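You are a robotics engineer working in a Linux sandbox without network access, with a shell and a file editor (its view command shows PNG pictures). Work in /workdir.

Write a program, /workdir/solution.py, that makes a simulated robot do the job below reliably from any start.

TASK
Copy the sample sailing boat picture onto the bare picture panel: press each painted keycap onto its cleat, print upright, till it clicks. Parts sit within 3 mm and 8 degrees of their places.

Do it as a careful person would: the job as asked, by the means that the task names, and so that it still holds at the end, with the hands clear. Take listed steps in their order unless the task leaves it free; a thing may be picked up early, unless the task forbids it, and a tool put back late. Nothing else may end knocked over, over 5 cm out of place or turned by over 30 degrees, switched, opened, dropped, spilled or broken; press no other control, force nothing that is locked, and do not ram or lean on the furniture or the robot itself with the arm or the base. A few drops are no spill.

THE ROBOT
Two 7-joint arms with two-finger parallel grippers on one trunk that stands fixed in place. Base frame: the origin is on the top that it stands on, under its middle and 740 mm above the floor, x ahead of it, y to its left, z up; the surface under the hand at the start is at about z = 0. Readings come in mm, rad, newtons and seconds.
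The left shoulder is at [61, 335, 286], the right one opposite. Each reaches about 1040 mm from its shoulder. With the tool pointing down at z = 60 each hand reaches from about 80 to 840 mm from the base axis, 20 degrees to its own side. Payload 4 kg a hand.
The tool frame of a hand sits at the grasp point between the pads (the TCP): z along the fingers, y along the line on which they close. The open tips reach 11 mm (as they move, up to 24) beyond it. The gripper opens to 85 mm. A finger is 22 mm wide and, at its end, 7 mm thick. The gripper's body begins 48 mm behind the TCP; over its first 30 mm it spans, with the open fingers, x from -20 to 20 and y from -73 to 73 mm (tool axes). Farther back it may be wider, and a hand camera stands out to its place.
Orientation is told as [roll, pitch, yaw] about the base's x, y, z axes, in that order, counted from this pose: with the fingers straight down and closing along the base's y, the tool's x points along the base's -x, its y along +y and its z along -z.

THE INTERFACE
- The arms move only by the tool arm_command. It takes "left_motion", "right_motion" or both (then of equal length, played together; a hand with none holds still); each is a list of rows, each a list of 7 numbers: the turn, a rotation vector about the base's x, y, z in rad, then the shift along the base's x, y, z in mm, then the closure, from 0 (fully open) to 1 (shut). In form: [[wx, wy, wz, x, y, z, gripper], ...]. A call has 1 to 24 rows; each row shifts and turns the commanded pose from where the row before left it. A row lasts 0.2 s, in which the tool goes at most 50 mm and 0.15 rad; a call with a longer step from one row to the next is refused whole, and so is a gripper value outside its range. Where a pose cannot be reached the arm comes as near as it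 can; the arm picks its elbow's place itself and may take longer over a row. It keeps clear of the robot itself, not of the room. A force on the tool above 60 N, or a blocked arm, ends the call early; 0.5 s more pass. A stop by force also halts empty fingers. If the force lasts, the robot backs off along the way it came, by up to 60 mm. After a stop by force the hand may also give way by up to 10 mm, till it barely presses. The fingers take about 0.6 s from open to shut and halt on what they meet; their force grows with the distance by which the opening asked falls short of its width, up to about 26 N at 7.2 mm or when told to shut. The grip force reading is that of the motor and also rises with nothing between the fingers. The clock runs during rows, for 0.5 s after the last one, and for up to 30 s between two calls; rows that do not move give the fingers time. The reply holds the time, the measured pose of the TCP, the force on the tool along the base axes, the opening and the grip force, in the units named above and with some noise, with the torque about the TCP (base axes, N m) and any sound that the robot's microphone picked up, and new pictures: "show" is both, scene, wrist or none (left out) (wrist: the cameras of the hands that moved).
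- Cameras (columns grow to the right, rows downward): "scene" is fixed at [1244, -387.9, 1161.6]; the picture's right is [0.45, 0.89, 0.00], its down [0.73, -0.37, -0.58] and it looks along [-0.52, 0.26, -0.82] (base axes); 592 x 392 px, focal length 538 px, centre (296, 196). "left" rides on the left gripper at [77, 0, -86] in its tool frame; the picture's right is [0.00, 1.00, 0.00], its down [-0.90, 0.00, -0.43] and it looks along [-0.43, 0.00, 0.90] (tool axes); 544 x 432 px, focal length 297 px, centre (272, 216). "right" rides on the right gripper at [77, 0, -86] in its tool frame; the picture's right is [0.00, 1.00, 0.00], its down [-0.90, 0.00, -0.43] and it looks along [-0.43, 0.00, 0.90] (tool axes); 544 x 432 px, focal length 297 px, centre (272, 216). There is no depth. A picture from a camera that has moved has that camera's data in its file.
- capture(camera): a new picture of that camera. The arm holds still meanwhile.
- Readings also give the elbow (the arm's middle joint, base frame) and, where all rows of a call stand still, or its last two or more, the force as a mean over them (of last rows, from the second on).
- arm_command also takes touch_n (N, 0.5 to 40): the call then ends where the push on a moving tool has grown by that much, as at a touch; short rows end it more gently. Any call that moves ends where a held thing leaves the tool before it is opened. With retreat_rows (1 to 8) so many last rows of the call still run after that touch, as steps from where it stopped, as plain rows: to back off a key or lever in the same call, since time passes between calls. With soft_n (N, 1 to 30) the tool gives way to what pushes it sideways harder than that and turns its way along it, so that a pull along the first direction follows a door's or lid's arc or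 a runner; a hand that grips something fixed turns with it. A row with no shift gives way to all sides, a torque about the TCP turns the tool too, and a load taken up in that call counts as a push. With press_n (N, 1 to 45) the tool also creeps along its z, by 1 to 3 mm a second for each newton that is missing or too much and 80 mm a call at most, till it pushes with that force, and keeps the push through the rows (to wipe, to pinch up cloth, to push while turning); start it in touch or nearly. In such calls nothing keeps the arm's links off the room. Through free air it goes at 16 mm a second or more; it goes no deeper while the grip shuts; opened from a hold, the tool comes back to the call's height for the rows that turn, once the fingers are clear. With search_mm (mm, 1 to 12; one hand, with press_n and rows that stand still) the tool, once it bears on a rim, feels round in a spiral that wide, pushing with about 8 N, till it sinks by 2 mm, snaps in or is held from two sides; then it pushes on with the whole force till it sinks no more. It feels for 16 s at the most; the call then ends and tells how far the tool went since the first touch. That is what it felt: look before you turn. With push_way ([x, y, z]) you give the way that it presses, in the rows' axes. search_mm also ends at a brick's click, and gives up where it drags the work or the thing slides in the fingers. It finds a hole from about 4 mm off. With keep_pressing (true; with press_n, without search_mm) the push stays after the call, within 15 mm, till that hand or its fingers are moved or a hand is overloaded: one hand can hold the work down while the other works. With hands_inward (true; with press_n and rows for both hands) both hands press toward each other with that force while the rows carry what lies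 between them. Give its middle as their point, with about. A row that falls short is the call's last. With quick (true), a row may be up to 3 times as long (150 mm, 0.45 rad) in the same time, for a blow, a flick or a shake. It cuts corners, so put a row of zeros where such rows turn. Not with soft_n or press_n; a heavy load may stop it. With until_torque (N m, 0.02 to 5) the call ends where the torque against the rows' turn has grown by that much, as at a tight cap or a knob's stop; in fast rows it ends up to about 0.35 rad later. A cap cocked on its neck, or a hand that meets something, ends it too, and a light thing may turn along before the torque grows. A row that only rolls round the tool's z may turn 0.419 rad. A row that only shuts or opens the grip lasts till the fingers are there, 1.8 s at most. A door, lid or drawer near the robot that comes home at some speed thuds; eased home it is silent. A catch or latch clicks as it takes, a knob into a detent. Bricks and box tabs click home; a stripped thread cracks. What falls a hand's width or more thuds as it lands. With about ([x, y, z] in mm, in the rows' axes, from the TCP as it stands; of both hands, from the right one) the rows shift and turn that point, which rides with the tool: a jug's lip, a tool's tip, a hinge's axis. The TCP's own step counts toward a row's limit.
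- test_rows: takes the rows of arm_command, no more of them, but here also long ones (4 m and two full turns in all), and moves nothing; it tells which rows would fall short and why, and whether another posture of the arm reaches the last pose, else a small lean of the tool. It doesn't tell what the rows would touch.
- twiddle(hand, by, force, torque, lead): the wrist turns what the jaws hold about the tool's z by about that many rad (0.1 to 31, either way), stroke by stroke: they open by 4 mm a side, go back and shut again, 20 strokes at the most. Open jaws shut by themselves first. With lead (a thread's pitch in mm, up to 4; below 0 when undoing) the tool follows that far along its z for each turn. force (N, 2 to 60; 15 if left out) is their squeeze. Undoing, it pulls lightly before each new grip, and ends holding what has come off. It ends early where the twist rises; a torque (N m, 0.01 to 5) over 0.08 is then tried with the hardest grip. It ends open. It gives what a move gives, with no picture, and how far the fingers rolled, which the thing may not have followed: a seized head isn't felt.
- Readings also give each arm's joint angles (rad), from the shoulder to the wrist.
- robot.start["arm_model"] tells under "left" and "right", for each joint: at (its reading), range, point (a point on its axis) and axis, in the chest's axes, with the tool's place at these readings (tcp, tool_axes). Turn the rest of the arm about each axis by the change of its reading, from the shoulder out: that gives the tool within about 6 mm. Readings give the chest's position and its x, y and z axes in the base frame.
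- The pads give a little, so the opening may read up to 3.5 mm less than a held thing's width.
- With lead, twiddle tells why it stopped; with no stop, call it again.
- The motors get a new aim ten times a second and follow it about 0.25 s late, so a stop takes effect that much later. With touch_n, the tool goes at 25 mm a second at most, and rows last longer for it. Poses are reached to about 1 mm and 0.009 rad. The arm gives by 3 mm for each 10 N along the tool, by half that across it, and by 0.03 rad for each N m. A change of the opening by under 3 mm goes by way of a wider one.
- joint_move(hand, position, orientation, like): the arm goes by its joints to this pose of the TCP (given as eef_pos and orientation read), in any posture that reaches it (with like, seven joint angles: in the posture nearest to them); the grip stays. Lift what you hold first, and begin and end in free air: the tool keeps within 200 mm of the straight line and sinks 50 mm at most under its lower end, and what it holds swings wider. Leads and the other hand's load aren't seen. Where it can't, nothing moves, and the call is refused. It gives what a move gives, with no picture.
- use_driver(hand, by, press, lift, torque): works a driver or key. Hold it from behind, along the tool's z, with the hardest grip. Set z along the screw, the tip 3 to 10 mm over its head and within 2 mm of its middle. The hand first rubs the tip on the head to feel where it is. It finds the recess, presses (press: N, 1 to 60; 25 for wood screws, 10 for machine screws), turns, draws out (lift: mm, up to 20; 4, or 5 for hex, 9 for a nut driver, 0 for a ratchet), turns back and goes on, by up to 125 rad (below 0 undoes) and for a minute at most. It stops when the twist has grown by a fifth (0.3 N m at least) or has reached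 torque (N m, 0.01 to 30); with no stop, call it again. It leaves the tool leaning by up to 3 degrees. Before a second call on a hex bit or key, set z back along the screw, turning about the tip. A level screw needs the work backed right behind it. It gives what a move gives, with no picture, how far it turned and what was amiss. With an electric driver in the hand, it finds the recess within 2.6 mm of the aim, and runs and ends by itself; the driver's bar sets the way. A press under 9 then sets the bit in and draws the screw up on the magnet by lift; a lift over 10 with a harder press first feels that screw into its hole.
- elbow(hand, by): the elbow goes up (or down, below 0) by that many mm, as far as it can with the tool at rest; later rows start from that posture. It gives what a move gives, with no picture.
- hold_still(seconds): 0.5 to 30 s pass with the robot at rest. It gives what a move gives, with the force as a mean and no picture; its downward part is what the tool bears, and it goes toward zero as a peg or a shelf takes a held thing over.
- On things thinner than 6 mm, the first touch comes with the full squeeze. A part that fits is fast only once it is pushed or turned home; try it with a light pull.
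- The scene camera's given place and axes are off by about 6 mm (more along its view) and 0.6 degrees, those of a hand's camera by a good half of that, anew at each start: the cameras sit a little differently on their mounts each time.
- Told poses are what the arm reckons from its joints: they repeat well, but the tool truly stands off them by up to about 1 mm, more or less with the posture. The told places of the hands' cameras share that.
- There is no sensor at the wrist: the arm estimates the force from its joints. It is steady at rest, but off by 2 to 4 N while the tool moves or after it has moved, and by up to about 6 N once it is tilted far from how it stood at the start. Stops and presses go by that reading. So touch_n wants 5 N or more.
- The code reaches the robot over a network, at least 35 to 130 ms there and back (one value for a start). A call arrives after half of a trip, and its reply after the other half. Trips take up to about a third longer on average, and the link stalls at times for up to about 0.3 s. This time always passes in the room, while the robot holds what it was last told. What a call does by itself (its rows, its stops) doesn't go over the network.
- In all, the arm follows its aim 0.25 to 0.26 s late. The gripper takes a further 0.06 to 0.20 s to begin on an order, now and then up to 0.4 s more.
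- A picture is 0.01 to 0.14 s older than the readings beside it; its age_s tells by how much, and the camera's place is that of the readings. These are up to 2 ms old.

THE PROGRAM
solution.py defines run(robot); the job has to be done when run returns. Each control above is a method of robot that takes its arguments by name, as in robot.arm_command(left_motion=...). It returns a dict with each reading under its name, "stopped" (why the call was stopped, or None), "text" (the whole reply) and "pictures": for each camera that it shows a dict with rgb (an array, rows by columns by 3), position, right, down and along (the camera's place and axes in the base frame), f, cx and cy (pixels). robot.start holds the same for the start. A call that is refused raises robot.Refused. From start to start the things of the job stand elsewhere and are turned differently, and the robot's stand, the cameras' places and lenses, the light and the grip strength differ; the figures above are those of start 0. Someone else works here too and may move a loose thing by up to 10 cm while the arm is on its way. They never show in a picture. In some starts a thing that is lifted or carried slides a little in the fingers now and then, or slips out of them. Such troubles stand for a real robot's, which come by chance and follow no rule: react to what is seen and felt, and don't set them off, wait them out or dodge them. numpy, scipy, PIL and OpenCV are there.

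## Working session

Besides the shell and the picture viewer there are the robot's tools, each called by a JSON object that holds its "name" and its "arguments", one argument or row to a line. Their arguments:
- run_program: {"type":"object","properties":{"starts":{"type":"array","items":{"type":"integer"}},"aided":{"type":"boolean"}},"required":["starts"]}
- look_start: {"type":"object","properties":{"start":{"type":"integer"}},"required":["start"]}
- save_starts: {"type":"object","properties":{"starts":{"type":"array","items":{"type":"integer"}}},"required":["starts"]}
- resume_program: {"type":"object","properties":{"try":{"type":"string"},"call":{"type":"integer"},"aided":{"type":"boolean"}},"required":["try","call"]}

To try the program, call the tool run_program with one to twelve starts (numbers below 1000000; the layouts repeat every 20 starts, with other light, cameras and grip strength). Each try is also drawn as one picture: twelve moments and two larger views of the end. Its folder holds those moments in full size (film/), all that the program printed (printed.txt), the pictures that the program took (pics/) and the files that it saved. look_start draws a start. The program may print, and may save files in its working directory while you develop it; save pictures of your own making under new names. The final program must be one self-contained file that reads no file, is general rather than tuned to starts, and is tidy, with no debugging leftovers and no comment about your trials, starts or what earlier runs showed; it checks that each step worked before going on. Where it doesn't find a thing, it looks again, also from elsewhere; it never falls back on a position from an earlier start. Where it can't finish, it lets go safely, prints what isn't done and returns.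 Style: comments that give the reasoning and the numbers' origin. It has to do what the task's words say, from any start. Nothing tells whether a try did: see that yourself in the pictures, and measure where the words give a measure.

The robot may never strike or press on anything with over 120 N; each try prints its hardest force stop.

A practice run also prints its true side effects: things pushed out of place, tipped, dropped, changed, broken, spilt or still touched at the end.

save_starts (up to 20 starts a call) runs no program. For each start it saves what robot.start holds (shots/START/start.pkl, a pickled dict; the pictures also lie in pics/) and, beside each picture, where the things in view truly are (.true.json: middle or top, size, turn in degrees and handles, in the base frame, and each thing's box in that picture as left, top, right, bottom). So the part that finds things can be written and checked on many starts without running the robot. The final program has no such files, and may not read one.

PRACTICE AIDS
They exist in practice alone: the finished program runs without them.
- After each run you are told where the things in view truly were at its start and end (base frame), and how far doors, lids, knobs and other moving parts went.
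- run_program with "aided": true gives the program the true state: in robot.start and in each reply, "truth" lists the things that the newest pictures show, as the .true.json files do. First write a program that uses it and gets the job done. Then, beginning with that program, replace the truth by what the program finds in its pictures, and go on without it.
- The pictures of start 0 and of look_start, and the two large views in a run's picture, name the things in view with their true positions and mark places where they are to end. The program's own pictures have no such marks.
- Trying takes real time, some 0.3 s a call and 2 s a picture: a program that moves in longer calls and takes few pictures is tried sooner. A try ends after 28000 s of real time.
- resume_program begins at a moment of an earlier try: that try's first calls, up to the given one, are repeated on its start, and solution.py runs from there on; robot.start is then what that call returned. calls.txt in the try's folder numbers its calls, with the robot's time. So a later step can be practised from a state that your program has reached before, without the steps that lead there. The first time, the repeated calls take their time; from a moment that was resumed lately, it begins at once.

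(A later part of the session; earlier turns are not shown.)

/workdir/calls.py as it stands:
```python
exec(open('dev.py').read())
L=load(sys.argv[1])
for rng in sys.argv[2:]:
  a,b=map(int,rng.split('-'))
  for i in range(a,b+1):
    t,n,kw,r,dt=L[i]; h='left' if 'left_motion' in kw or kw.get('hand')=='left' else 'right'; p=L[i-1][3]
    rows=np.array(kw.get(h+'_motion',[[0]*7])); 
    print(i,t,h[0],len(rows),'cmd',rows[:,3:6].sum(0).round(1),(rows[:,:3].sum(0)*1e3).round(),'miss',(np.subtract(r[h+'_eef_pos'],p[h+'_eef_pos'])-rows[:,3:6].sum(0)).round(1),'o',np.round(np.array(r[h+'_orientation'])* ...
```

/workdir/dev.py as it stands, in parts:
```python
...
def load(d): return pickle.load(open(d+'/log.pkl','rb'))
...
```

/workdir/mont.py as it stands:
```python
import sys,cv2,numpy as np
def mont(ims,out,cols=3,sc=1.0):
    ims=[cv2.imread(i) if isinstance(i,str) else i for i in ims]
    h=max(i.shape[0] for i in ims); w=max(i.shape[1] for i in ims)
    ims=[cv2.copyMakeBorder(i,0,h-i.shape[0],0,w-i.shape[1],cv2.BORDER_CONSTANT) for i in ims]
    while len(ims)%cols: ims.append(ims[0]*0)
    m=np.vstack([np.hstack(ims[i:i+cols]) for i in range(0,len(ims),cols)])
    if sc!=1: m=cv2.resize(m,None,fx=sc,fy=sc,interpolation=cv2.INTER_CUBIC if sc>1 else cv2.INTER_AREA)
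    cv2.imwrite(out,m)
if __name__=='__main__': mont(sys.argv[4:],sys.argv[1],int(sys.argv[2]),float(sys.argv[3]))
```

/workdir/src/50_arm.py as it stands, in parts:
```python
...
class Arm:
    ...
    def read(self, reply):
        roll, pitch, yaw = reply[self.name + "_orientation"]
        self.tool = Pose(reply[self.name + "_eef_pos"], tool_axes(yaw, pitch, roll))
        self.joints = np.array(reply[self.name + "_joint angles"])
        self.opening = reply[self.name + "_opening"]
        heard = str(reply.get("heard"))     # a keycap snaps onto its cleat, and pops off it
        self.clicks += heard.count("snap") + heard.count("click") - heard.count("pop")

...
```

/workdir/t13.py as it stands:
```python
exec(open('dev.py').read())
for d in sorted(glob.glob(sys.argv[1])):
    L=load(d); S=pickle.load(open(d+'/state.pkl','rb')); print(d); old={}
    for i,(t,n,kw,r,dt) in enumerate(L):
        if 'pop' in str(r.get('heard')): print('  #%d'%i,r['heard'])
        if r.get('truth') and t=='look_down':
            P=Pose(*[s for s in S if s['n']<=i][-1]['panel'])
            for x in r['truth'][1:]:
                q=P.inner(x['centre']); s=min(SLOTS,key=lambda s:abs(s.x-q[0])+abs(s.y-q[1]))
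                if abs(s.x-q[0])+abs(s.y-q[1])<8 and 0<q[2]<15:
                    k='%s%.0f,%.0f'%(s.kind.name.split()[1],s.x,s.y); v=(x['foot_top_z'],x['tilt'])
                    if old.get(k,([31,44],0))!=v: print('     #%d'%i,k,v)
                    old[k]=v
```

{"name": "run_program", "arguments": {
  "starts": [0,1,3,7,8,15],
  "aided": true
}}

```text
start 0: the program ran to its end; ended at 901 s after 420 calls; force stops 0; side effects: none; picture: runs/019_start0/film.png
truly, at the start (base frame, mm): bare picture panel middle [520.0, 70.0, 23.0], turned 0.0 degrees; wide painted keycap middle [587.0, -102.0, 16.0], turned 38.0 degrees; wide painted keycap middle [174.0, 55.0, 16.0], turned 75.0 degrees; wide painted keycap middle [686.0, 100.0, 16.0], turned 149.0 degrees; long painted keycap middle [867.0, -90.0, 16.0], turned -90.0 degrees; long painted keycap middle [727.0, -90.0, 16.0], turned -123.0 degrees; painted space bar middle [277.0, 157.0, 16.0], turned -95.0 degrees; square painted keycap middle [763.0, 114.0, 16.0], turned 27.0 degrees; square painted keycap middle [770.0, -209.0, 7.0], turned 28.0 degrees; wide painted keycap middle [389.0, -169.0, 7.0], turned 50.0 degrees; wide painted keycap middle [767.0, 51.0, 16.0], turned 139.0 degrees; wide painted keycap middle [308.0, -159.0, 7.0], turned 179.0 degrees; square painted keycap middle [767.0, 201.0, 16.0], turned -153.0 degrees; wide painted keycap middle [365.0, -21.0, 16.0], turned 93.0 degrees; square painted keycap middle [295.0, 36.0, 16.0], turned 165.0 degrees; wide painted keycap middle [234.0, -257.0, 7.0], turned 73.0 degrees
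truly, at the end (base frame, mm): bare picture panel middle [521.0, 70.0, 23.0], turned 0.0 degrees; wide painted keycap middle [578.0, -32.0, 38.0], turned 0.0 degrees; wide painted keycap middle [464.0, -32.0, 38.0], turned 0.0 degrees; wide painted keycap middle [521.0, -32.0, 38.0], turned 0.0 degrees; long painted keycap middle [548.0, -3.0, 38.0], turned 0.0 degrees; long painted keycap middle [495.0, -3.0, 38.0], turned 0.0 degrees; painted space bar middle [521.0, 26.0, 38.0], turned 180.0 degrees; square painted keycap middle [451.0, 26.0, 38.0], turned -1.0 degrees; square painted keycap middle [591.0, 26.0, 38.0], turned 0.0 degrees; wide painted keycap middle [585.0, 55.0, 38.0], turned 0.0 degrees; wide painted keycap middle [546.0, 113.0, 38.0], turned 1.0 degrees; wide painted keycap middle [497.0, 55.0, 38.0], turned 0.0 degrees; square painted keycap middle [506.0, 113.0, 38.0], turned 0.0 degrees; wide painted keycap middle [546.0, 55.0, 38.0], turned -1.0 degrees; square painted keycap middle [575.0, 84.0, 38.0], turned 0.0 degrees; wide painted keycap middle [497.0, 84.0, 38.0], turned 0.0 degrees
Setback: the white Enter is not where it was seen.
Done: all keycaps are clicked on.
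real 1205 s, in calls 1147 s

start 1: the program ran to its end; ended at 928 s after 421 calls; force stops 0; side effects: none; picture: runs/019_start1/film.png
truly, at the start (base frame, mm): bare picture panel middle [527.0, 66.0, 23.0], turned 0.0 degrees; wide painted keycap middle [746.0, -6.0, 16.0], turned 18.0 degrees; wide painted keycap middle [408.0, -118.0, 15.0], turned -85.0 degrees; wide painted keycap middle [732.0, 181.0, 16.0], turned -80.0 degrees; long painted keycap middle [719.0, -126.0, 13.0], turned -97.0 degrees; long painted keycap middle [827.0, -51.0, 16.0], turned -171.0 degrees; painted space bar middle [214.0, -133.0, 13.0], turned -81.0 degrees; square painted keycap middle [688.0, -229.0, 7.0], turned 107.0 degrees; square painted keycap middle [445.0, -167.0, 7.0], turned 18.0 degrees; wide painted keycap middle [271.0, -168.0, 7.0], turned -74.0 degrees; wide painted keycap middle [705.0, 126.0, 16.0], turned -59.0 degrees; wide painted keycap middle [183.0, 32.0, 16.0], turned -156.0 degrees; square painted keycap middle [526.0, -122.0, 12.0], turned -141.0 degrees; wide painted keycap middle [224.0, 118.0, 16.0], turned -39.0 degrees; square painted keycap middle [233.0, 60.0, 16.0], turned 132.0 degrees; wide painted keycap middle [570.0, -128.0, 12.0], turned 119.0 degrees
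truly, at the end (base frame, mm): bare picture panel middle [528.0, 67.0, 23.0], turned 0.0 degrees; wide painted keycap middle [586.0, -35.0, 38.0], turned 0.0 degrees; wide painted keycap middle [472.0, -35.0, 38.0], turned 0.0 degrees; wide painted keycap middle [529.0, -35.0, 38.0], turned 1.0 degrees; long painted keycap middle [502.0, -6.0, 38.0], turned 0.0 degrees; long painted keycap middle [555.0, -6.0, 38.0], turned 0.0 degrees; painted space bar middle [529.0, 23.0, 38.0], turned -180.0 degrees; square painted keycap middle [598.0, 23.0, 38.0], turned 0.0 degrees; square painted keycap middle [459.0, 23.0, 38.0], turned 0.0 degrees; wide painted keycap middle [592.0, 52.0, 38.0], turned 0.0 degrees; wide painted keycap middle [553.0, 81.0, 38.0], turned 1.0 degrees; wide painted keycap middle [504.0, 52.0, 38.0], turned 1.0 degrees; square painted keycap middle [513.0, 110.0, 38.0], turned 0.0 degrees; wide painted keycap middle [553.0, 52.0, 38.0], turned 0.0 degrees; square painted keycap middle [582.0, 81.0, 38.0], turned 4.0 degrees; wide painted keycap middle [504.0, 81.0, 38.0], turned 1.0 degrees
Done: all keycaps are clicked on.
real 1235 s, in calls 1181 s

start 3: the program ran to its end; ended at 1011 s after 460 calls; force stops 0; side effects: none; picture: runs/019_start3/film.png
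truly, at the start (base frame, mm): bare picture panel middle [520.0, 70.0, 23.0], turned 0.0 degrees; wide painted keycap middle [479.0, -130.0, 7.0], turned 17.0 degrees; wide painted keycap middle [245.0, -246.0, 7.0], turned 6.0 degrees; wide painted keycap middle [873.0, 29.0, 16.0], turned 149.0 degrees; long painted keycap middle [790.0, 14.0, 16.0], turned 163.0 degrees; long painted keycap middle [709.0, 15.0, 16.0], turned -66.0 degrees; painted space bar middle [361.0, 113.0, 16.0], turned -102.0 degrees; square painted keycap middle [434.0, -147.0, 7.0], turned -142.0 degrees; square painted keycap middle [775.0, -193.0, 7.0], turned -170.0 degrees; wide painted keycap middle [364.0, 208.0, 16.0], turned -162.0 degrees; wide painted keycap middle [814.0, 120.0, 16.0], turned -57.0 degrees; wide painted keycap middle [534.0, -203.0, 7.0], turned -83.0 degrees; square painted keycap middle [755.0, 184.0, 16.0], turned -88.0 degrees; wide painted keycap middle [268.0, -98.0, 16.0], turned 20.0 degrees; square painted keycap middle [304.0, 168.0, 16.0], turned -134.0 degrees; wide painted keycap middle [381.0, -177.0, 7.0], turned -45.0 degrees
truly, at the end (base frame, mm): bare picture panel middle [521.0, 70.0, 23.0], turned 0.0 degrees; wide painted keycap middle [521.0, -32.0, 38.0], turned 0.0 degrees; wide painted keycap middle [464.0, -32.0, 38.0], turned -1.0 degrees; wide painted keycap middle [578.0, -32.0, 38.0], turned 0.0 degrees; long painted keycap middle [548.0, -3.0, 38.0], turned 0.0 degrees; long painted keycap middle [495.0, -3.0, 38.0], turned 0.0 degrees; painted space bar middle [521.0, 26.0, 38.0], turned 0.0 degrees; square painted keycap middle [591.0, 26.0, 38.0], turned 0.0 degrees; square painted keycap middle [451.0, 26.0, 38.0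], turned 0.0 degrees; wide painted keycap middle [546.0, 55.0, 38.0], turned -1.0 degrees; wide painted keycap middle [546.0, 113.0, 38.0], turned 1.0 degrees; wide painted keycap middle [497.0, 84.0, 38.0], turned 0.0 degrees; square painted keycap middle [506.0, 113.0, 38.0], turned 0.0 degrees; wide painted keycap middle [585.0, 55.0, 38.0], turned 0.0 degrees; square painted keycap middle [575.0, 84.0, 38.0], turned 1.0 degrees; wide painted keycap middle [497.0, 55.0, 38.0], turned 0.0 degrees
Done: all keycaps are clicked on.
real 1303 s, in calls 1242 s

start 7: the program ran to its end; ended at 1061 s after 464 calls; force stops 0; side effects: none; picture: runs/019_start7/film.png
truly, at the start (base frame, mm): bare picture panel middle [519.0, -71.0, 23.0], turned -180.0 degrees; wide painted keycap middle [530.0, 119.0, 12.0], turned 23.0 degrees; wide painted keycap middle [684.0, 103.0, 16.0], turned -77.0 degrees; wide painted keycap middle [287.0, -74.0, 16.0], turned 135.0 degrees; long painted keycap middle [438.0, 162.0, 7.0], turned -170.0 degrees; long painted keycap middle [236.0, 132.0, 11.0], turned 68.0 degrees; painted space bar middle [872.0, 15.0, 16.0], turned -86.0 degrees; square painted keycap middle [373.0, 48.0, 16.0], turned -31.0 degrees; square painted keycap middle [283.0, 105.0, 16.0], turned -126.0 degrees; wide painted keycap middle [816.0, 25.0, 16.0], turned 91.0 degrees; wide painted keycap middle [205.0, -21.0, 16.0], turned -109.0 degrees; wide painted keycap middle [538.0, 203.0, 7.0], turned 31.0 degrees; square painted keycap middle [324.0, -163.0, 16.0], turned 167.0 degrees; wide painted keycap middle [820.0, 76.0, 16.0], turned 6.0 degrees; square painted keycap middle [847.0, 145.0, 8.0], turned 54.0 degrees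; wide painted keycap middle [822.0, 208.0, 7.0], turned -137.0 degrees
truly, at the end (base frame, mm): bare picture panel middle [520.0, -71.0, 23.0], turned -180.0 degrees; wide painted keycap middle [519.0, 31.0, 38.0], turned -179.0 degrees; wide painted keycap middle [462.0, 30.0, 38.0], turned -180.0 degrees; wide painted keycap middle [576.0, 31.0, 38.0], turned -180.0 degrees; long painted keycap middle [493.0, 2.0, 38.0], turned -180.0 degrees; long painted keycap middle [546.0, 2.0, 38.0], turned -179.0 degrees; painted space bar middle [520.0, -27.0, 38.0], turned 0.0 degrees; square painted keycap middle [450.0, -28.0, 38.0], turned -180.0 degrees; square painted keycap middle [589.0, -27.0, 38.0], turned -179.0 degrees; wide painted keycap middle [496.0, -114.0, 38.0], turned -179.0 degrees; wide painted keycap middle [495.0, -56.0, 38.0], turned 180.0 degrees; wide painted keycap middle [544.0, -56.0, 38.0], turned -179.0 degrees; square painted keycap middle [574.0, -56.0, 38.0], turned -179.0 degrees; wide painted keycap middle [495.0, -85.0, 38.0], turned -180.0 degrees; square painted keycap middle [505.0, -143.0, 38.0], turned 179.0 degrees; wide painted keycap middle [545.0, -85.0, 38.0], turned -179.0 degrees
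Setback: the fingers missed the white W.
Done: all keycaps are clicked on.
real 1398 s, in calls 1327 s

start 8: the program ran to its end; ended at 1161 s after 493 calls; force stops 0; side effects: none; picture: runs/019_start8/film.png
truly, at the start (base frame, mm): bare picture panel middle [530.0, -70.0, 23.0], turned -180.0 degrees; wide painted keycap middle [570.0, 169.0, 7.0], turned 120.0 degrees; wide painted keycap middle [867.0, -99.0, 16.0], turned 22.0 degrees; wide painted keycap middle [448.0, 158.0, 7.0], turned -59.0 degrees; long painted keycap middle [203.0, -110.0, 16.0], turned -48.0 degrees; long painted keycap middle [178.0, 79.0, 16.0], turned -143.0 degrees; painted space bar middle [754.0, -162.0, 16.0], turned -139.0 degrees; square painted keycap middle [242.0, -178.0, 16.0], turned -7.0 degrees; square painted keycap middle [298.0, 208.0, 7.0], turned 162.0 degrees; wide painted keycap middle [841.0, -49.0, 16.0], turned 156.0 degrees; wide painted keycap middle [367.0, 50.0, 16.0], turned -8.0 degrees; wide painted keycap middle [637.0, 203.0, 7.0], turned 75.0 degrees; square painted keycap middle [382.0, -105.0, 16.0], turned 147.0 degrees; wide painted keycap middle [756.0, 156.0, 7.0], turned 18.0 degrees; square painted keycap middle [871.0, 57.0, 16.0], turned -147.0 degrees; wide painted keycap middle [511.0, 126.0, 11.0], turned 29.0 degrees
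truly, at the end (base frame, mm): bare picture panel middle [531.0, -70.0, 23.0], turned -180.0 degrees; wide painted keycap middle [531.0, 31.0, 38.0], turned 180.0 degrees; wide painted keycap middle [474.0, 31.0, 38.0], turned 180.0 degrees; wide painted keycap middle [588.0, 31.0, 38.0], turned -180.0 degrees; long painted keycap middle [505.0, 2.0, 38.0], turned 180.0 degrees; long painted keycap middle [558.0, 2.0, 38.0], turned -180.0 degrees; painted space bar middle [531.0, -27.0, 38.0], turned 0.0 degrees; square painted keycap middle [462.0, -27.0, 38.0], turned -180.0 degrees; square painted keycap middle [601.0, -27.0, 38.0], turned -179.0 degrees; wide painted keycap middle [507.0, -114.0, 38.0], turned -180.0 degrees; wide painted keycap middle [507.0, -56.0, 38.0], turned -180.0 degrees; wide painted keycap middle [556.0, -56.0, 38.0], turned 180.0 degrees; square painted keycap middle [586.0, -56.0, 38.0], turned -179.0 degrees; wide painted keycap middle [507.0, -85.0, 38.0], turned 179.0 degrees; square painted keycap middle [516.0, -143.0, 38.0], turned 180.0 degrees; wide painted keycap middle [556.0, -85.0, 38.0], turned -180.0 degrees
Done: all keycaps are clicked on.
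real 1554 s, in calls 1486 s

start 15: the program ran to its end; ended at 1244 s after 525 calls; force stops 0; side effects: none; picture: runs/019_start15/film.png
truly, at the start (base frame, mm): bare picture panel middle [530.0, -70.0, 23.0], turned -180.0 degrees; wide painted keycap middle [195.0, -69.0, 16.0], turned 33.0 degrees; wide painted keycap middle [868.0, -45.0, 16.0], turned 165.0 degrees; wide painted keycap middle [351.0, 146.0, 7.0], turned 165.0 degrees; long painted keycap middle [215.0, 127.0, 12.0], turned 130.0 degrees; long painted keycap middle [321.0, -179.0, 16.0], turned -170.0 degrees; painted space bar middle [777.0, 78.0, 16.0], turned -75.0 degrees; square painted keycap middle [502.0, 249.0, 7.0], turned -20.0 degrees; square painted keycap middle [548.0, 221.0, 7.0], turned 134.0 degrees; wide painted keycap middle [701.0, 128.0, 8.0], turned 169.0 degrees; wide painted keycap middle [363.0, -128.0, 16.0], turned 47.0 degrees; wide painted keycap middle [598.0, 252.0, 7.0], turned -60.0 degrees; square painted keycap middle [264.0, -18.0, 16.0], turned 114.0 degrees; wide painted keycap middle [571.0, 103.0, 16.0], turned 149.0 degrees; square painted keycap middle [840.0, -102.0, 16.0], turned -11.0 degrees; wide painted keycap middle [478.0, 128.0, 8.0], turned -170.0 degrees
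truly, at the end (base frame, mm): bare picture panel middle [424.0, -74.0, 23.0], turned -178.0 degrees; wide painted keycap middle [478.0, 29.0, 38.0], turned -179.0 degrees; wide painted keycap middle [364.0, 26.0, 38.0], turned -179.0 degrees; wide painted keycap middle [421.0, 28.0, 38.0], turned -178.0 degrees; long painted keycap middle [395.0, -2.0, 38.0], turned -179.0 degrees; long painted keycap middle [448.0, -1.0, 38.0], turned -178.0 degrees; painted space bar middle [423.0, -30.0, 38.0], turned 1.0 degrees; square painted keycap middle [492.0, -28.0, 38.0], turned -178.0 degrees; square painted keycap middle [353.0, -32.0, 38.0], turned -179.0 degrees; wide painted keycap middle [400.0, -118.0, 38.0], turned -179.0 degrees; wide painted keycap middle [399.0, -60.0, 38.0], turned -178.0 degrees; wide painted keycap middle [448.0, -59.0, 38.0], turned -178.0 degrees; square painted keycap middle [478.0, -58.0, 38.0], turned -180.0 degrees; wide painted keycap middle [360.0, -61.0, 38.0], turned -179.0 degrees; square painted keycap middle [411.0, -147.0, 38.0], turned -179.0 degrees; wide painted keycap middle [449.0, -88.0, 38.0], turned -178.0 degrees
Setback: the blue Back does not sit in the fingers as it should.
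Setback: the right arm stopped: stopped in row 1 (right hand): the held thing left the tool; the commanded pose is now the measured one.
Done: all keycaps are clicked on.
real 1623 s, in calls 1553 s
```

```bash
cd /workdir; cp -r src src_v019; python t13.py 'runs/019*'; grep -n "track_panel\|SETBACK\|seek_panel" runs/019_start15/trace.txt | head -60; grep -c snap runs/019*/trace.txt; grep -h '!' runs/019*/trace.txt | grep -v snap
```

```text
runs/019_start0
runs/019_start1
  #280 pop, pop
     #286 Enter25,-14 ([32.0, 45.0], 0)
     #317 Enter25,-14 ([31.0, 44.0], 0)
runs/019_start15
     #212 Back0,-102 ([32.0, 45.0], 0)
     #241 Back0,-102 ([31.0, 44.0], 0)
  #272 pop
     #278 Enter25,-14 ([32.0, 45.0], 0)
     #306 Enter25,-14 ([31.0, 44.0], 0)
runs/019_start3
runs/019_start7
runs/019_start8
  #402 pop
10: 146.7 #41 track_panel True [529.8 -70. ] 179.92
17: 162.9 #53 track_panel True [529.8 -70. ] 179.89
27: 179.9 #61 track_panel True [529.3 -69.8] 179.98
34: 194.6 #72 track_panel True [529.5 -69.9] 179.92
44: 226.1 #82 track_panel True [529.6 -69.7] 179.97
51: 240.6 #93 track_panel True [529.9 -69.8] 179.98
62: 292.2 #108 track_panel True [529.5 -69.9] -179.91
69: 305.9 #118 track_panel True [529.7 -69.9] 179.92
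80: 360.0 #132 track_panel True [529.6 -69.6] 179.85
87: 377.3 #145 track_panel True [529.9 -69.6] 179.90
97: 394.9 #152 track_panel True [530.  -69.9] 179.87
104: 408.3 #162 track_panel True [529.9 -69.8] 179.91
114: 426.9 #170 track_panel True [530.4 -70. ] 179.90
121: 443.6 #183 track_panel True [530.2 -69.8] 179.88
132: 475.6 #193 track_panel True [529.9 -69.6] 179.99
134: 475.6 #193 SETBACK in mount the blue Back does not sit in the fingers as it should
136: 476.6 #194 SETBACK in recover the right arm stopped: stopped in row 1 (right hand): the held thing left the tool; the commanded pose is now the measured one
144: 495.9 #202 track_panel True [530.5 -69.7] 179.85
151: 509.6 #212 track_panel True [530.8 -69.3] 179.83
169: 569.6 #231 track_panel True [530.  -68.5] -179.92
176: 583.0 #241 track_panel True [530.3 -68.6] -179.95
186: 598.6 #248 track_panel True [530.5 -68.6] 179.87
193: 612.3 #258 track_panel True [530.6 -68.9] 179.94
204: 636.6 #268 track_panel True [530.7 -69. ] 179.85
212: 650.4 #278 track_panel True [530.8 -68.8] 179.78
228: 696.2 #296 track_panel True [530.5 -68.3] 179.87
235: 710.0 #306 track_panel True [530.5 -68.6] 179.94
246: 746.7 #317 track_panel True [530.7 -68.9] 179.85
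253: 761.2 #327 track_panel True [530.8 -68.8] 179.84
274: 843.8 #354 track_panel False [530.8 -68.8] 179.84
275: 847.8 #356 seek_panel left [399.7  60.8 299.5] F [-0.4 -0.9  1. ] open 16.1 [-179.8    0.1   -0.2]
276: 850.4 #357 track_panel True [423.1 -73.4] -178.45
283: 865.6 #368 track_panel True [423.3 -73.2] -178.45
310: 957.8 #399 track_panel True [423. -73.] -178.49
317: 973.3 #411 track_panel True [423.  -73.3] -178.47
343:1060.0 #440 track_panel True [423.2 -74.3] -178.50
350:1076.5 #453 track_panel True [423.4 -74.3] -178.48
371:1143.3 #476 track_panel True [423.  -72.5] -178.41
378:1159.2 #488 track_panel True [423.7 -72.9] -178.45
401:1225.2 #514 track_panel True [423.4 -72.6] -178.52
408:1239.2 #524 track_panel True [423.3 -72.8] -178.48
runs/019_start0/trace.txt:19
runs/019_start1/trace.txt:21
runs/019_start15/trace.txt:20
runs/019_start3/trace.txt:19
runs/019_start7/trace.txt:19
runs/019_start8/trace.txt:20
 625.5 #280    ! mount None pop, pop
 476.6 #194    ! recover stopped in row 1 (right hand): the held thing left the tool; the commanded pose is now the measured one None
 642.3 #272    ! mount None pop
 943.4 #402    ! mount None pop
```

View /workdir/runs/019_start15/film.png

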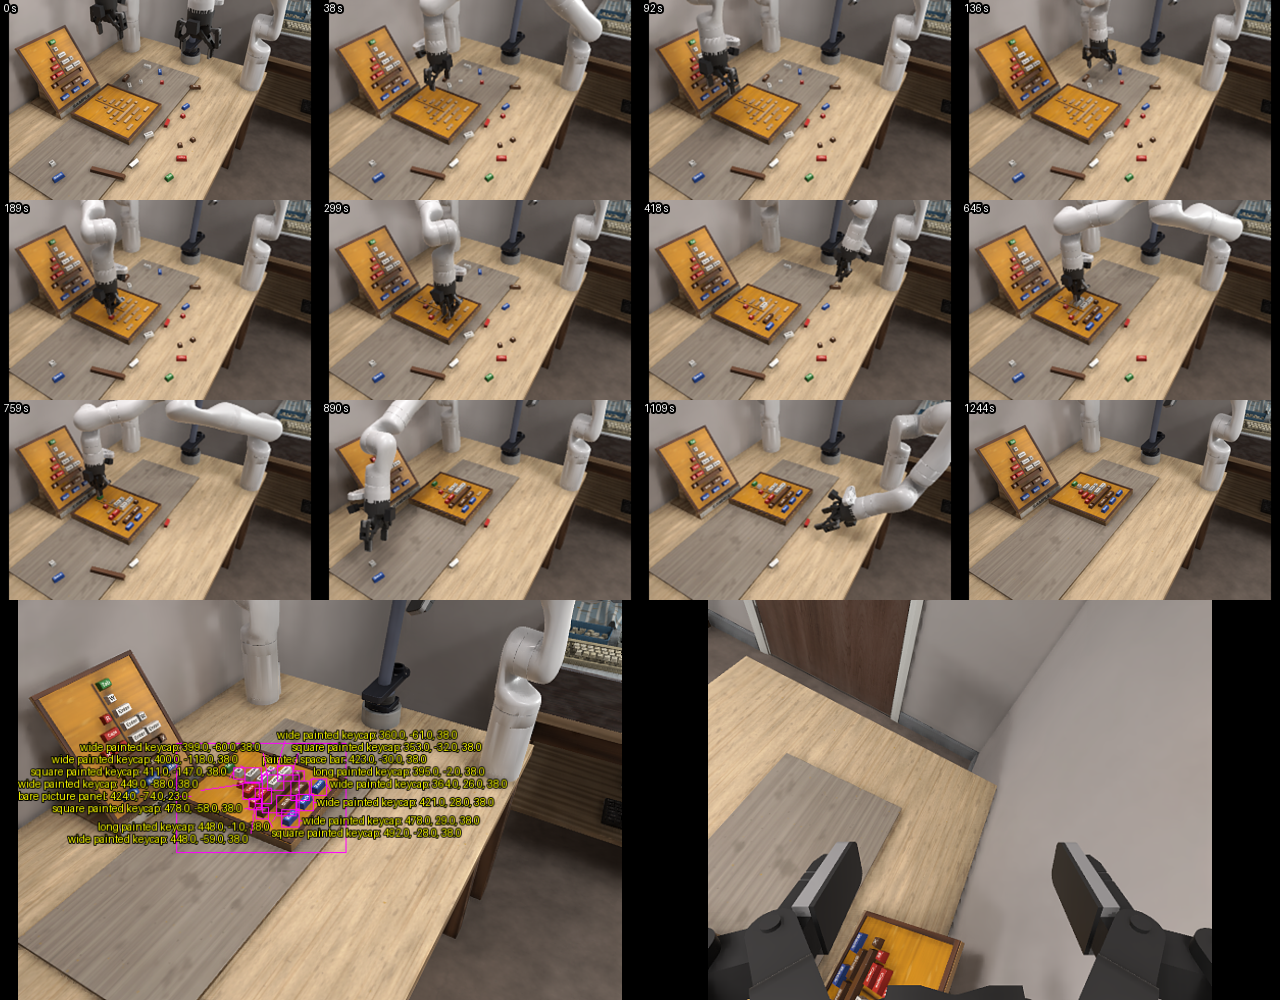

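```bash
cd /workdir && sed -n 253,277p runs/019_start15/trace.txt; cat > t20.py <<'EOF'
exec(open('dev.py').read())
L=load(sys.argv[1]); a,b=map(int,sys.argv[2].split('-'))
for i in range(a,b+1):
    t,n,kw,r,dt=L[i]
    h='left' if 'left_motion' in kw or kw.get('hand')=='left' else 'right'
    p=[x['centre'] for x in r.get('truth') or [] if 'panel' in x['name']]
    print(i,t,n,h,len(kw.get(h+'_motion',[])),r['clock'],r[h+'_eef_pos'],np.degrees(r[h+'_orientation']).round(),r[h+'_contact_force'],p)
EOF
python t20.py runs/019_start15 326-355
```

```text
 761.2 #327 track_panel True [530.8 -68.8] 179.84
 761.2 #327 seen_on green Tab@20,102 off [-0.8  0.4  0. ] r 0.75
 761.2 #327 advance ok filled 14 loose 5

 764.4 #328 identify 1 brown space bar [777.5  78.4  15.5] yaw 104 tilt 0 r 0.88
 782.1 #332 identify 2 brown space bar [775.5  79.   15.5] yaw -75 tilt 180 r 0.48
 782.1 #332 study (brown space bar [775.5  79.   15.5] yaw -75 tilt 180 r 0.48, (left, hold [-75.5 -20.1   0. ] w 18 open 32 cost 0.14 grip [ 1.2  0.  23.5], False))
 786.5 #334 feel 8N -1.3 left [775.1  85.3  36.8] F [-0.4  0.3  2.6] open 31.7
 789.9 #337 feel 12N -0.3 left [773.4  86.2  48.2] F [-0.1 -0.9  0.8] open 16.3
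 789.9 #337 pick left [773.4  86.2  48.2] F [-0.1 -0.9  0.8] open 16.3
 810.2 #342 feel 6N 3.7 left [ 218.6 -116.9   41.8] F [-0.8  0.9  1.8] open 15.1
 812.4 #344 set_down left [ 218.8 -116.6   64.4] F [-2.1 -0.1  0.6] open 27.1 [-30.6 -20.    0.1]
 820.6 #346 advance ok filled 14 loose 5

 822.6 #347 identify 1 brown space bar [ 224.6 -120.2   15.5] yaw 146 tilt 0 r 0.72
 827.4 #348 identify 2 brown space bar [ 226.8 -121.5   15.5] yaw 146 tilt 0 r 0.74
 832.5 #349 identify 2 brown space bar [ 226.  -121.    15.5] yaw 146 tilt 0 r 0.74
 832.5 #349 study (brown space bar [ 226.  -121.    15.5] yaw 146 tilt 0 r 0.74, (left, hold [146.   0.   0.] w 18 open 32 cost 0.00 grip [ 0.   0.  21.2], True))
 837.9 #351 feel 8N -0.2 left [ 225.3 -121.2   36.5] F [ 0.5 -0.8  1.5] open 32.4
 840.5 #353 feel 12N -0.3 left [ 225.2 -120.9   46.9] F [-0.6 -0.1 -0.4] open 16.1
 840.5 #353 pick left [ 225.2 -120.9   46.9] F [-0.6 -0.1 -0.4] open 16.1
 843.8 #354 track_panel False [530.8 -68.8] 179.84
 847.8 #356 seek_panel left [399.7  60.8 299.5] F [-0.4 -0.9  1. ] open 16.1 [-179.8    0.1   -0.2]
 850.4 #357 track_panel True [423.1 -73.4] -178.45
 850.4 #357 fit_held [ 0.4  0.  21.1] zx 0.0 -> ([ 0.6 -0.  21.1] zx 0.6, 0.70) TRUE [ 1.3  0.  21.2] tilt 1
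326 press arm_command left 1 759.5 [510.1, -170.0, 79.3] [ 0. -0. -0.] [-1.5, -0.8, 0.5] [[531.0, -69.0, 23.0]]
327 look_down arm_command left 3 761.2 [510.4, -170.6, 119.2] [ 0. -0. -0.] [-1.3, 0.1, 1.6] [[531.0, -69.0, 23.0]]
328 study arm_command left 12 764.4 [779.0, 84.3, 86.7] [ -5. -13.   0.] [-0.3, -0.7, 1.5] [[531.0, -69.0, 23.0]]
329 study arm_command left 24 770.3 [760.7, 97.6, 94.6] [-6.  8. 93.] [-2.0, -0.1, 2.4] [[531.0, -69.0, 23.0]]
330 study arm_command left 24 775.7 [758.7, 100.3, 94.9] [  13.    1. -169.] [-0.4, 0.6, 3.0] [[531.0, -69.0, 23.0]]
331 study arm_command left 24 781.1 [772.1, 98.9, 84.2] [  0. -20. -75.] [-1.5, -0.2, 2.0] [[531.0, -69.0, 23.0]]
332 study arm_command left 2 782.1 [772.0, 98.7, 84.3] [  0. -20. -76.] [-1.5, 0.1, 2.0] [[531.0, -69.0, 23.0]]
333 pick arm_command left 3 783.9 [769.2, 101.5, 84.0] [  0. -20. -76.] [-0.7, 0.1, 1.4] [[531.0, -69.0, 23.0]]
334 pick arm_command left 10 786.5 [775.1, 85.3, 36.8] [  0. -20. -76.] [-0.4, 0.3, 2.6] [[531.0, -69.0, 23.0]]
335 pick arm_command left 2 787.5 [773.9, 86.0, 37.9] [  0. -20. -76.] [0.3, -0.8, 1.7] [[531.0, -69.0, 23.0]]
336 pick arm_command left 2 788.9 [773.8, 86.0, 37.9] [  0. -20. -76.] [0.2, -1.1, 1.4] [[531.0, -69.0, 23.0]]
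337 pick arm_command left 2 789.9 [773.4, 86.2, 48.2] [  0. -20. -76.] [-0.1, -0.9, 0.8] [[531.0, -69.0, 23.0]]
338 set_down arm_command left 24 795.5 [624.2, -47.9, 99.3] [   7.    5. -168.] [4.9, -0.1, 3.5] [[516.0, -71.0, 23.0]]
339 set_down arm_command left 24 800.9 [444.3, -120.1, 95.4] [-13.   2.  92.] [5.4, 0.7, 2.3] [[424.0, -74.0, 23.0]]
340 set_down arm_command left 24 806.3 [251.0, -124.9, 94.1] [ -4. -19. -12.] [-0.9, 2.5, 1.7] [[424.0, -74.0, 23.0]]
341 set_down arm_command left 6 808.1 [218.8, -115.9, 52.1] [  0. -20. -30.] [-1.5, 0.6, 0.3] [[424.0, -74.0, 23.0]]
342 set_down arm_command left 7 810.2 [218.6, -116.9, 41.8] [  0. -20. -31.] [-0.8, 0.9, 1.8] [[424.0, -74.0, 23.0]]
343 set_down arm_command left 2 811.4 [218.6, -116.9, 41.7] [  0. -20. -31.] [-0.8, 0.5, 1.1] [[424.0, -74.0, 23.0]]
344 set_down arm_command left 2 812.4 [218.8, -116.6, 64.4] [  0. -20. -31.] [-2.1, -0.1, 0.6] [[424.0, -74.0, 23.0]]
345 advance arm_command left 24 818.0 [390.8, -37.6, 154.0] [  0.   0. -10.] [0.2, -0.1, 2.0] [[424.0, -74.0, 23.0]]
346 advance arm_command left 10 820.6 [240.5, -129.2, 88.8] [  0.   0. -30.] [-0.9, 0.2, 2.8] [[424.0, -74.0, 23.0]]
347 study arm_command left 3 822.6 [238.2, -128.5, 85.4] [ -0.   0. -30.] [0.0, -0.6, 1.7] [[424.0, -74.0, 23.0]]
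348 study arm_command left 16 827.4 [233.8, -104.8, 85.4] [ 0. -0. 60.] [-1.4, 0.4, 1.4] [[424.0, -74.0, 23.0]]
349 study arm_command left 15 832.5 [227.0, -120.8, 84.9] [ -0.  -0. 146.] [-0.7, -0.2, 0.8] [[424.0, -74.0, 23.0]]
350 pick arm_command left 3 835.3 [226.8, -121.3, 84.7] [  0.   0. 146.] [-1.1, 0.5, 0.2] [[424.0, -74.0, 23.0]]
351 pick arm_command left 10 837.9 [225.3, -121.2, 36.5] [  0.   0. 146.] [0.5, -0.8, 1.5] [[424.0, -74.0, 23.0]]
352 pick arm_command left 2 839.5 [225.3, -121.0, 36.6] [  0.   0. 146.] [-0.1, -1.0, 1.3] [[424.0, -74.0, 23.0]]
353 pick arm_command left 2 840.5 [225.2, -120.9, 46.9] [  0.   0. 146.] [-0.6, -0.1, -0.4] [[424.0, -74.0, 23.0]]
354 mount arm_command left 13 843.8 [530.7, -24.8, 83.0] [  0.  -0. 180.] [1.1, -1.1, 0.2] [[424.0, -74.0, 23.0]]
355 seek_panel arm_command left 8 846.0 [500.4, -0.3, 300.5] [   0.   -0. -180.] [-1.9, 1.3, 1.4] [[424.0, -74.0, 23.0]]
```

```bash
cd /workdir; grep -n -B9 -A22 "pop" runs/019_start1/trace.txt | cut -c1-170; grep -n -B5 -A3 "pop" runs/019_start8/trace.txt runs/019_start15/trace.txt -h| cut -c1-170; python calls.py runs/019_start1 276-282
```

```text
218- 609.5 #271 identify 2 brown space bar [ 217.5 -131.4    6.5] yaw 97 tilt 0 r 0.36
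219- 609.5 #271 study (brown space bar [ 217.5 -131.4    6.5] yaw 97 tilt 0 r 0.36, (left, hold [97.  0.  0.] w 18 open 32 cost 0.00 grip [ 0.   0.  21.2], True))
220- 613.9 #273 feel 8N 0.2 left [ 217.1 -131.6   27.9] F [ 1.2  1.7 -0.9] open 31.6
221- 615.9 #275 feel 12N -0.5 left [ 217.2 -131.6   38.3] F [ 1.  -0.3 -0.5] open 18.1
222- 615.9 #275 pick left [ 217.2 -131.6   38.3] F [ 1.  -0.3 -0.5] open 18.1
223- 620.1 #276 track_panel True [528.3  67.2] 0.19
224- 620.1 #276 fit_held [-0.2  0.  21.3] zx 0.0 -> ([ 4.2  0.  21.3] zx 0.6, 0.55) TRUE [ 2.5 -0.3 13.9] tilt 7
225- 624.1 #279 feel 8N 2.5 left [532.6  23.2  61.4] F [ 0.1  0.3 -0.1] open 18.1
226- 624.1 #279 touch_down (0, 0) h -0.5 left [532.6  23.2  61.4] F [ 0.1  0.3 -0.1] open 18.1
227: 625.5 #280    ! mount None pop, pop
228- 631.3 #284    ! press  snap
229- 632.1 #285 feel 30N 22.6 left [528.6  22.9  80.1] F [0.1 0.  0.1] open 0.0
230- 632.1 #285 press brown space bar@0,-44 True h 0.1
231- 633.2 #286 track_panel True [528.4  67.2] 0.20
232- 633.2 #286 seen_on brown space bar@0,-44 off [0.2 0.1 0. ] r 0.58
233- 633.2 #286 advance ok filled 13 loose 6
234-
235- 639.4 #290 feel 30N 22.6 left [528.4  23.7  79.4] F [ 0.7  0.8 -2.1] open 0.0
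236- 639.4 #290 press brown space bar@0,-44 True h 0.1
237- 644.6 #293    ! press  snap
238- 645.4 #294 feel 30N 22.6 left [502.3  -5.6  79.3] F [-0.2 -1.6  0.3] open 0.0
239- 645.4 #294 press brown Shift@-27,-72 True h 0.1
240- 650.7 #297    ! press  snap
241- 651.4 #298 feel 30N 22.7 left [552.6  53.5  79. ] F [ 0.3  0.5 -0.6] open 0.0
242- 651.4 #298 press white Enter@25,-14 True h 0.2
243- 651.4 #298 press_again unheard 0
244- 653.8 #299 identify 1 white Enter [706.3 126.2  15.5] yaw -60 tilt 0 r 0.79
245- 664.0 #301 identify 2 white Enter [706.3 126.1  15.5] yaw -60 tilt 0 r 0.71
246- 664.0 #301 study (white Enter [706.3 126.1  15.5] yaw -60 tilt 0 r 0.71, (left, hold [-59.6   0.    0. ] w 18 open 32 cost 0.00 grip [ 0.   0.  21.2], True))
247- 668.4 #303 feel 8N 0.3 left [706.  126.5  37. ] F [ 0.4 -0.1  0.8] open 31.6
248- 670.6 #305 feel 12N -0.4 left [706.4 126.1  47.4] F [ 0.6 -0.2 -2.1] open 16.0
249- 670.6 #305 pick left [706.4 126.1  47.4] F [ 0.6 -0.2 -2.1] open 16.0
323- 927.9 #396 pick left [274.6 -93.4  47. ] F [1.5 0.1 0.6] open 16.3
324- 936.9 #398 track_panel True [530.3 -70. ] 179.96
325- 936.9 #398 fit_held [-1.1  0.  21.4] zx 0.0 -> ([ 0.3  0.  21.4] zx -1.7, 0.60) TRUE [-0.2  0.3 20.5] tilt 2
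326- 941.9 #401 feel 8N 4.2 left [554.3 -84.3  62.3] F [ 1.3  0.4 -0.3] open 16.0
327- 941.9 #401 touch_down (0, 0) h 1.2 left [554.3 -84.3  62.3] F [ 1.3  0.4 -0.3] open 16.0
328: 943.4 #402    ! mount None pop
329- 949.8 #406    ! press  snap
330- 950.6 #407 feel 30N 22.8 left [555.  -84.7  79.6] F [ 1.9  1.3 -0.3] open 0.0
331- 950.6 #407 press red Caps@-25,14 True h 0.3
--
203- 628.7 #266 pick left [ 185.3 -145.5   46.5] F [-0.8 -1.5  0.7] open 16.3
204- 636.6 #268 track_panel True [530.7 -69. ] 179.85
205- 636.6 #268 fit_held [ 0.3  0.  20.3] zx 0.0 -> ([ 0.3  0.  20.3] zx 1.7, 0.58)
206- 640.9 #271 feel 8N 3.7 left [506.6 -82.8  61.9] F [-0.9 -0.2  0.5] open 16.3
207- 640.9 #271 touch_down (0, 0) h 0.7 left [506.6 -82.8  61.9] F [-0.9 -0.2  0.5] open 16.3
208: 642.3 #272    ! mount None pop
209- 648.4 #276    ! press  snap
210- 649.2 #277 feel 30N 22.4 left [506.4 -83.6  79. ] F [-0.3 -0.5  0.1] open 0.0
211- 649.2 #277 press white Enter@25,14 True h -0.1
276 mount l 18 cmd [311.1 155.2  45.5] [    4.     5. -1689.] miss [ 0.2 -0.3 -0.9] o [2 2 4] z 82.9 op 18.1 4.2s 
277 mount l 2 cmd [  4.4   0.4 -14.1] [-2.  8. -1.] miss [-0.2  0.5  0.2] o [ 7  9 -5] z 69.0 op 18.1 1.0s 
278 mount l 9 cmd [  0.    0.  -13.2] [-0.  0. -0.] miss [ 0.  -0.8  2.5] o [ 7 16 -5] z 58.3 op 18.1 2.3s 
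279 mount l 1 cmd [0. 0. 6.] [0. 0. 0.] miss [-0.1 -0.2 -2.9] o [ 7  9 -5] z 61.4 op 18.1 0.7s 
280 mount l 2 cmd [0. 0. 0.] [0. 0. 0.] miss [-0.2  0.   0.6] o [ 5  9 -5] z 62.0 op 23.2 1.4s 
281 mount l 1 cmd [ 0.  0. 12.] [ 0.  0. -0.] miss [-0.3  1.1 -0.5] o [ 5  9 -5] z 73.5 op 23.7 0.7s 
282 press l 1 cmd [-3.6 -0.6  3.4] [-5. -9.  8.] miss [-0.2 -0.6 -0.2] o [4 2 3] z 76.7 op 23.7 0.8s 
```

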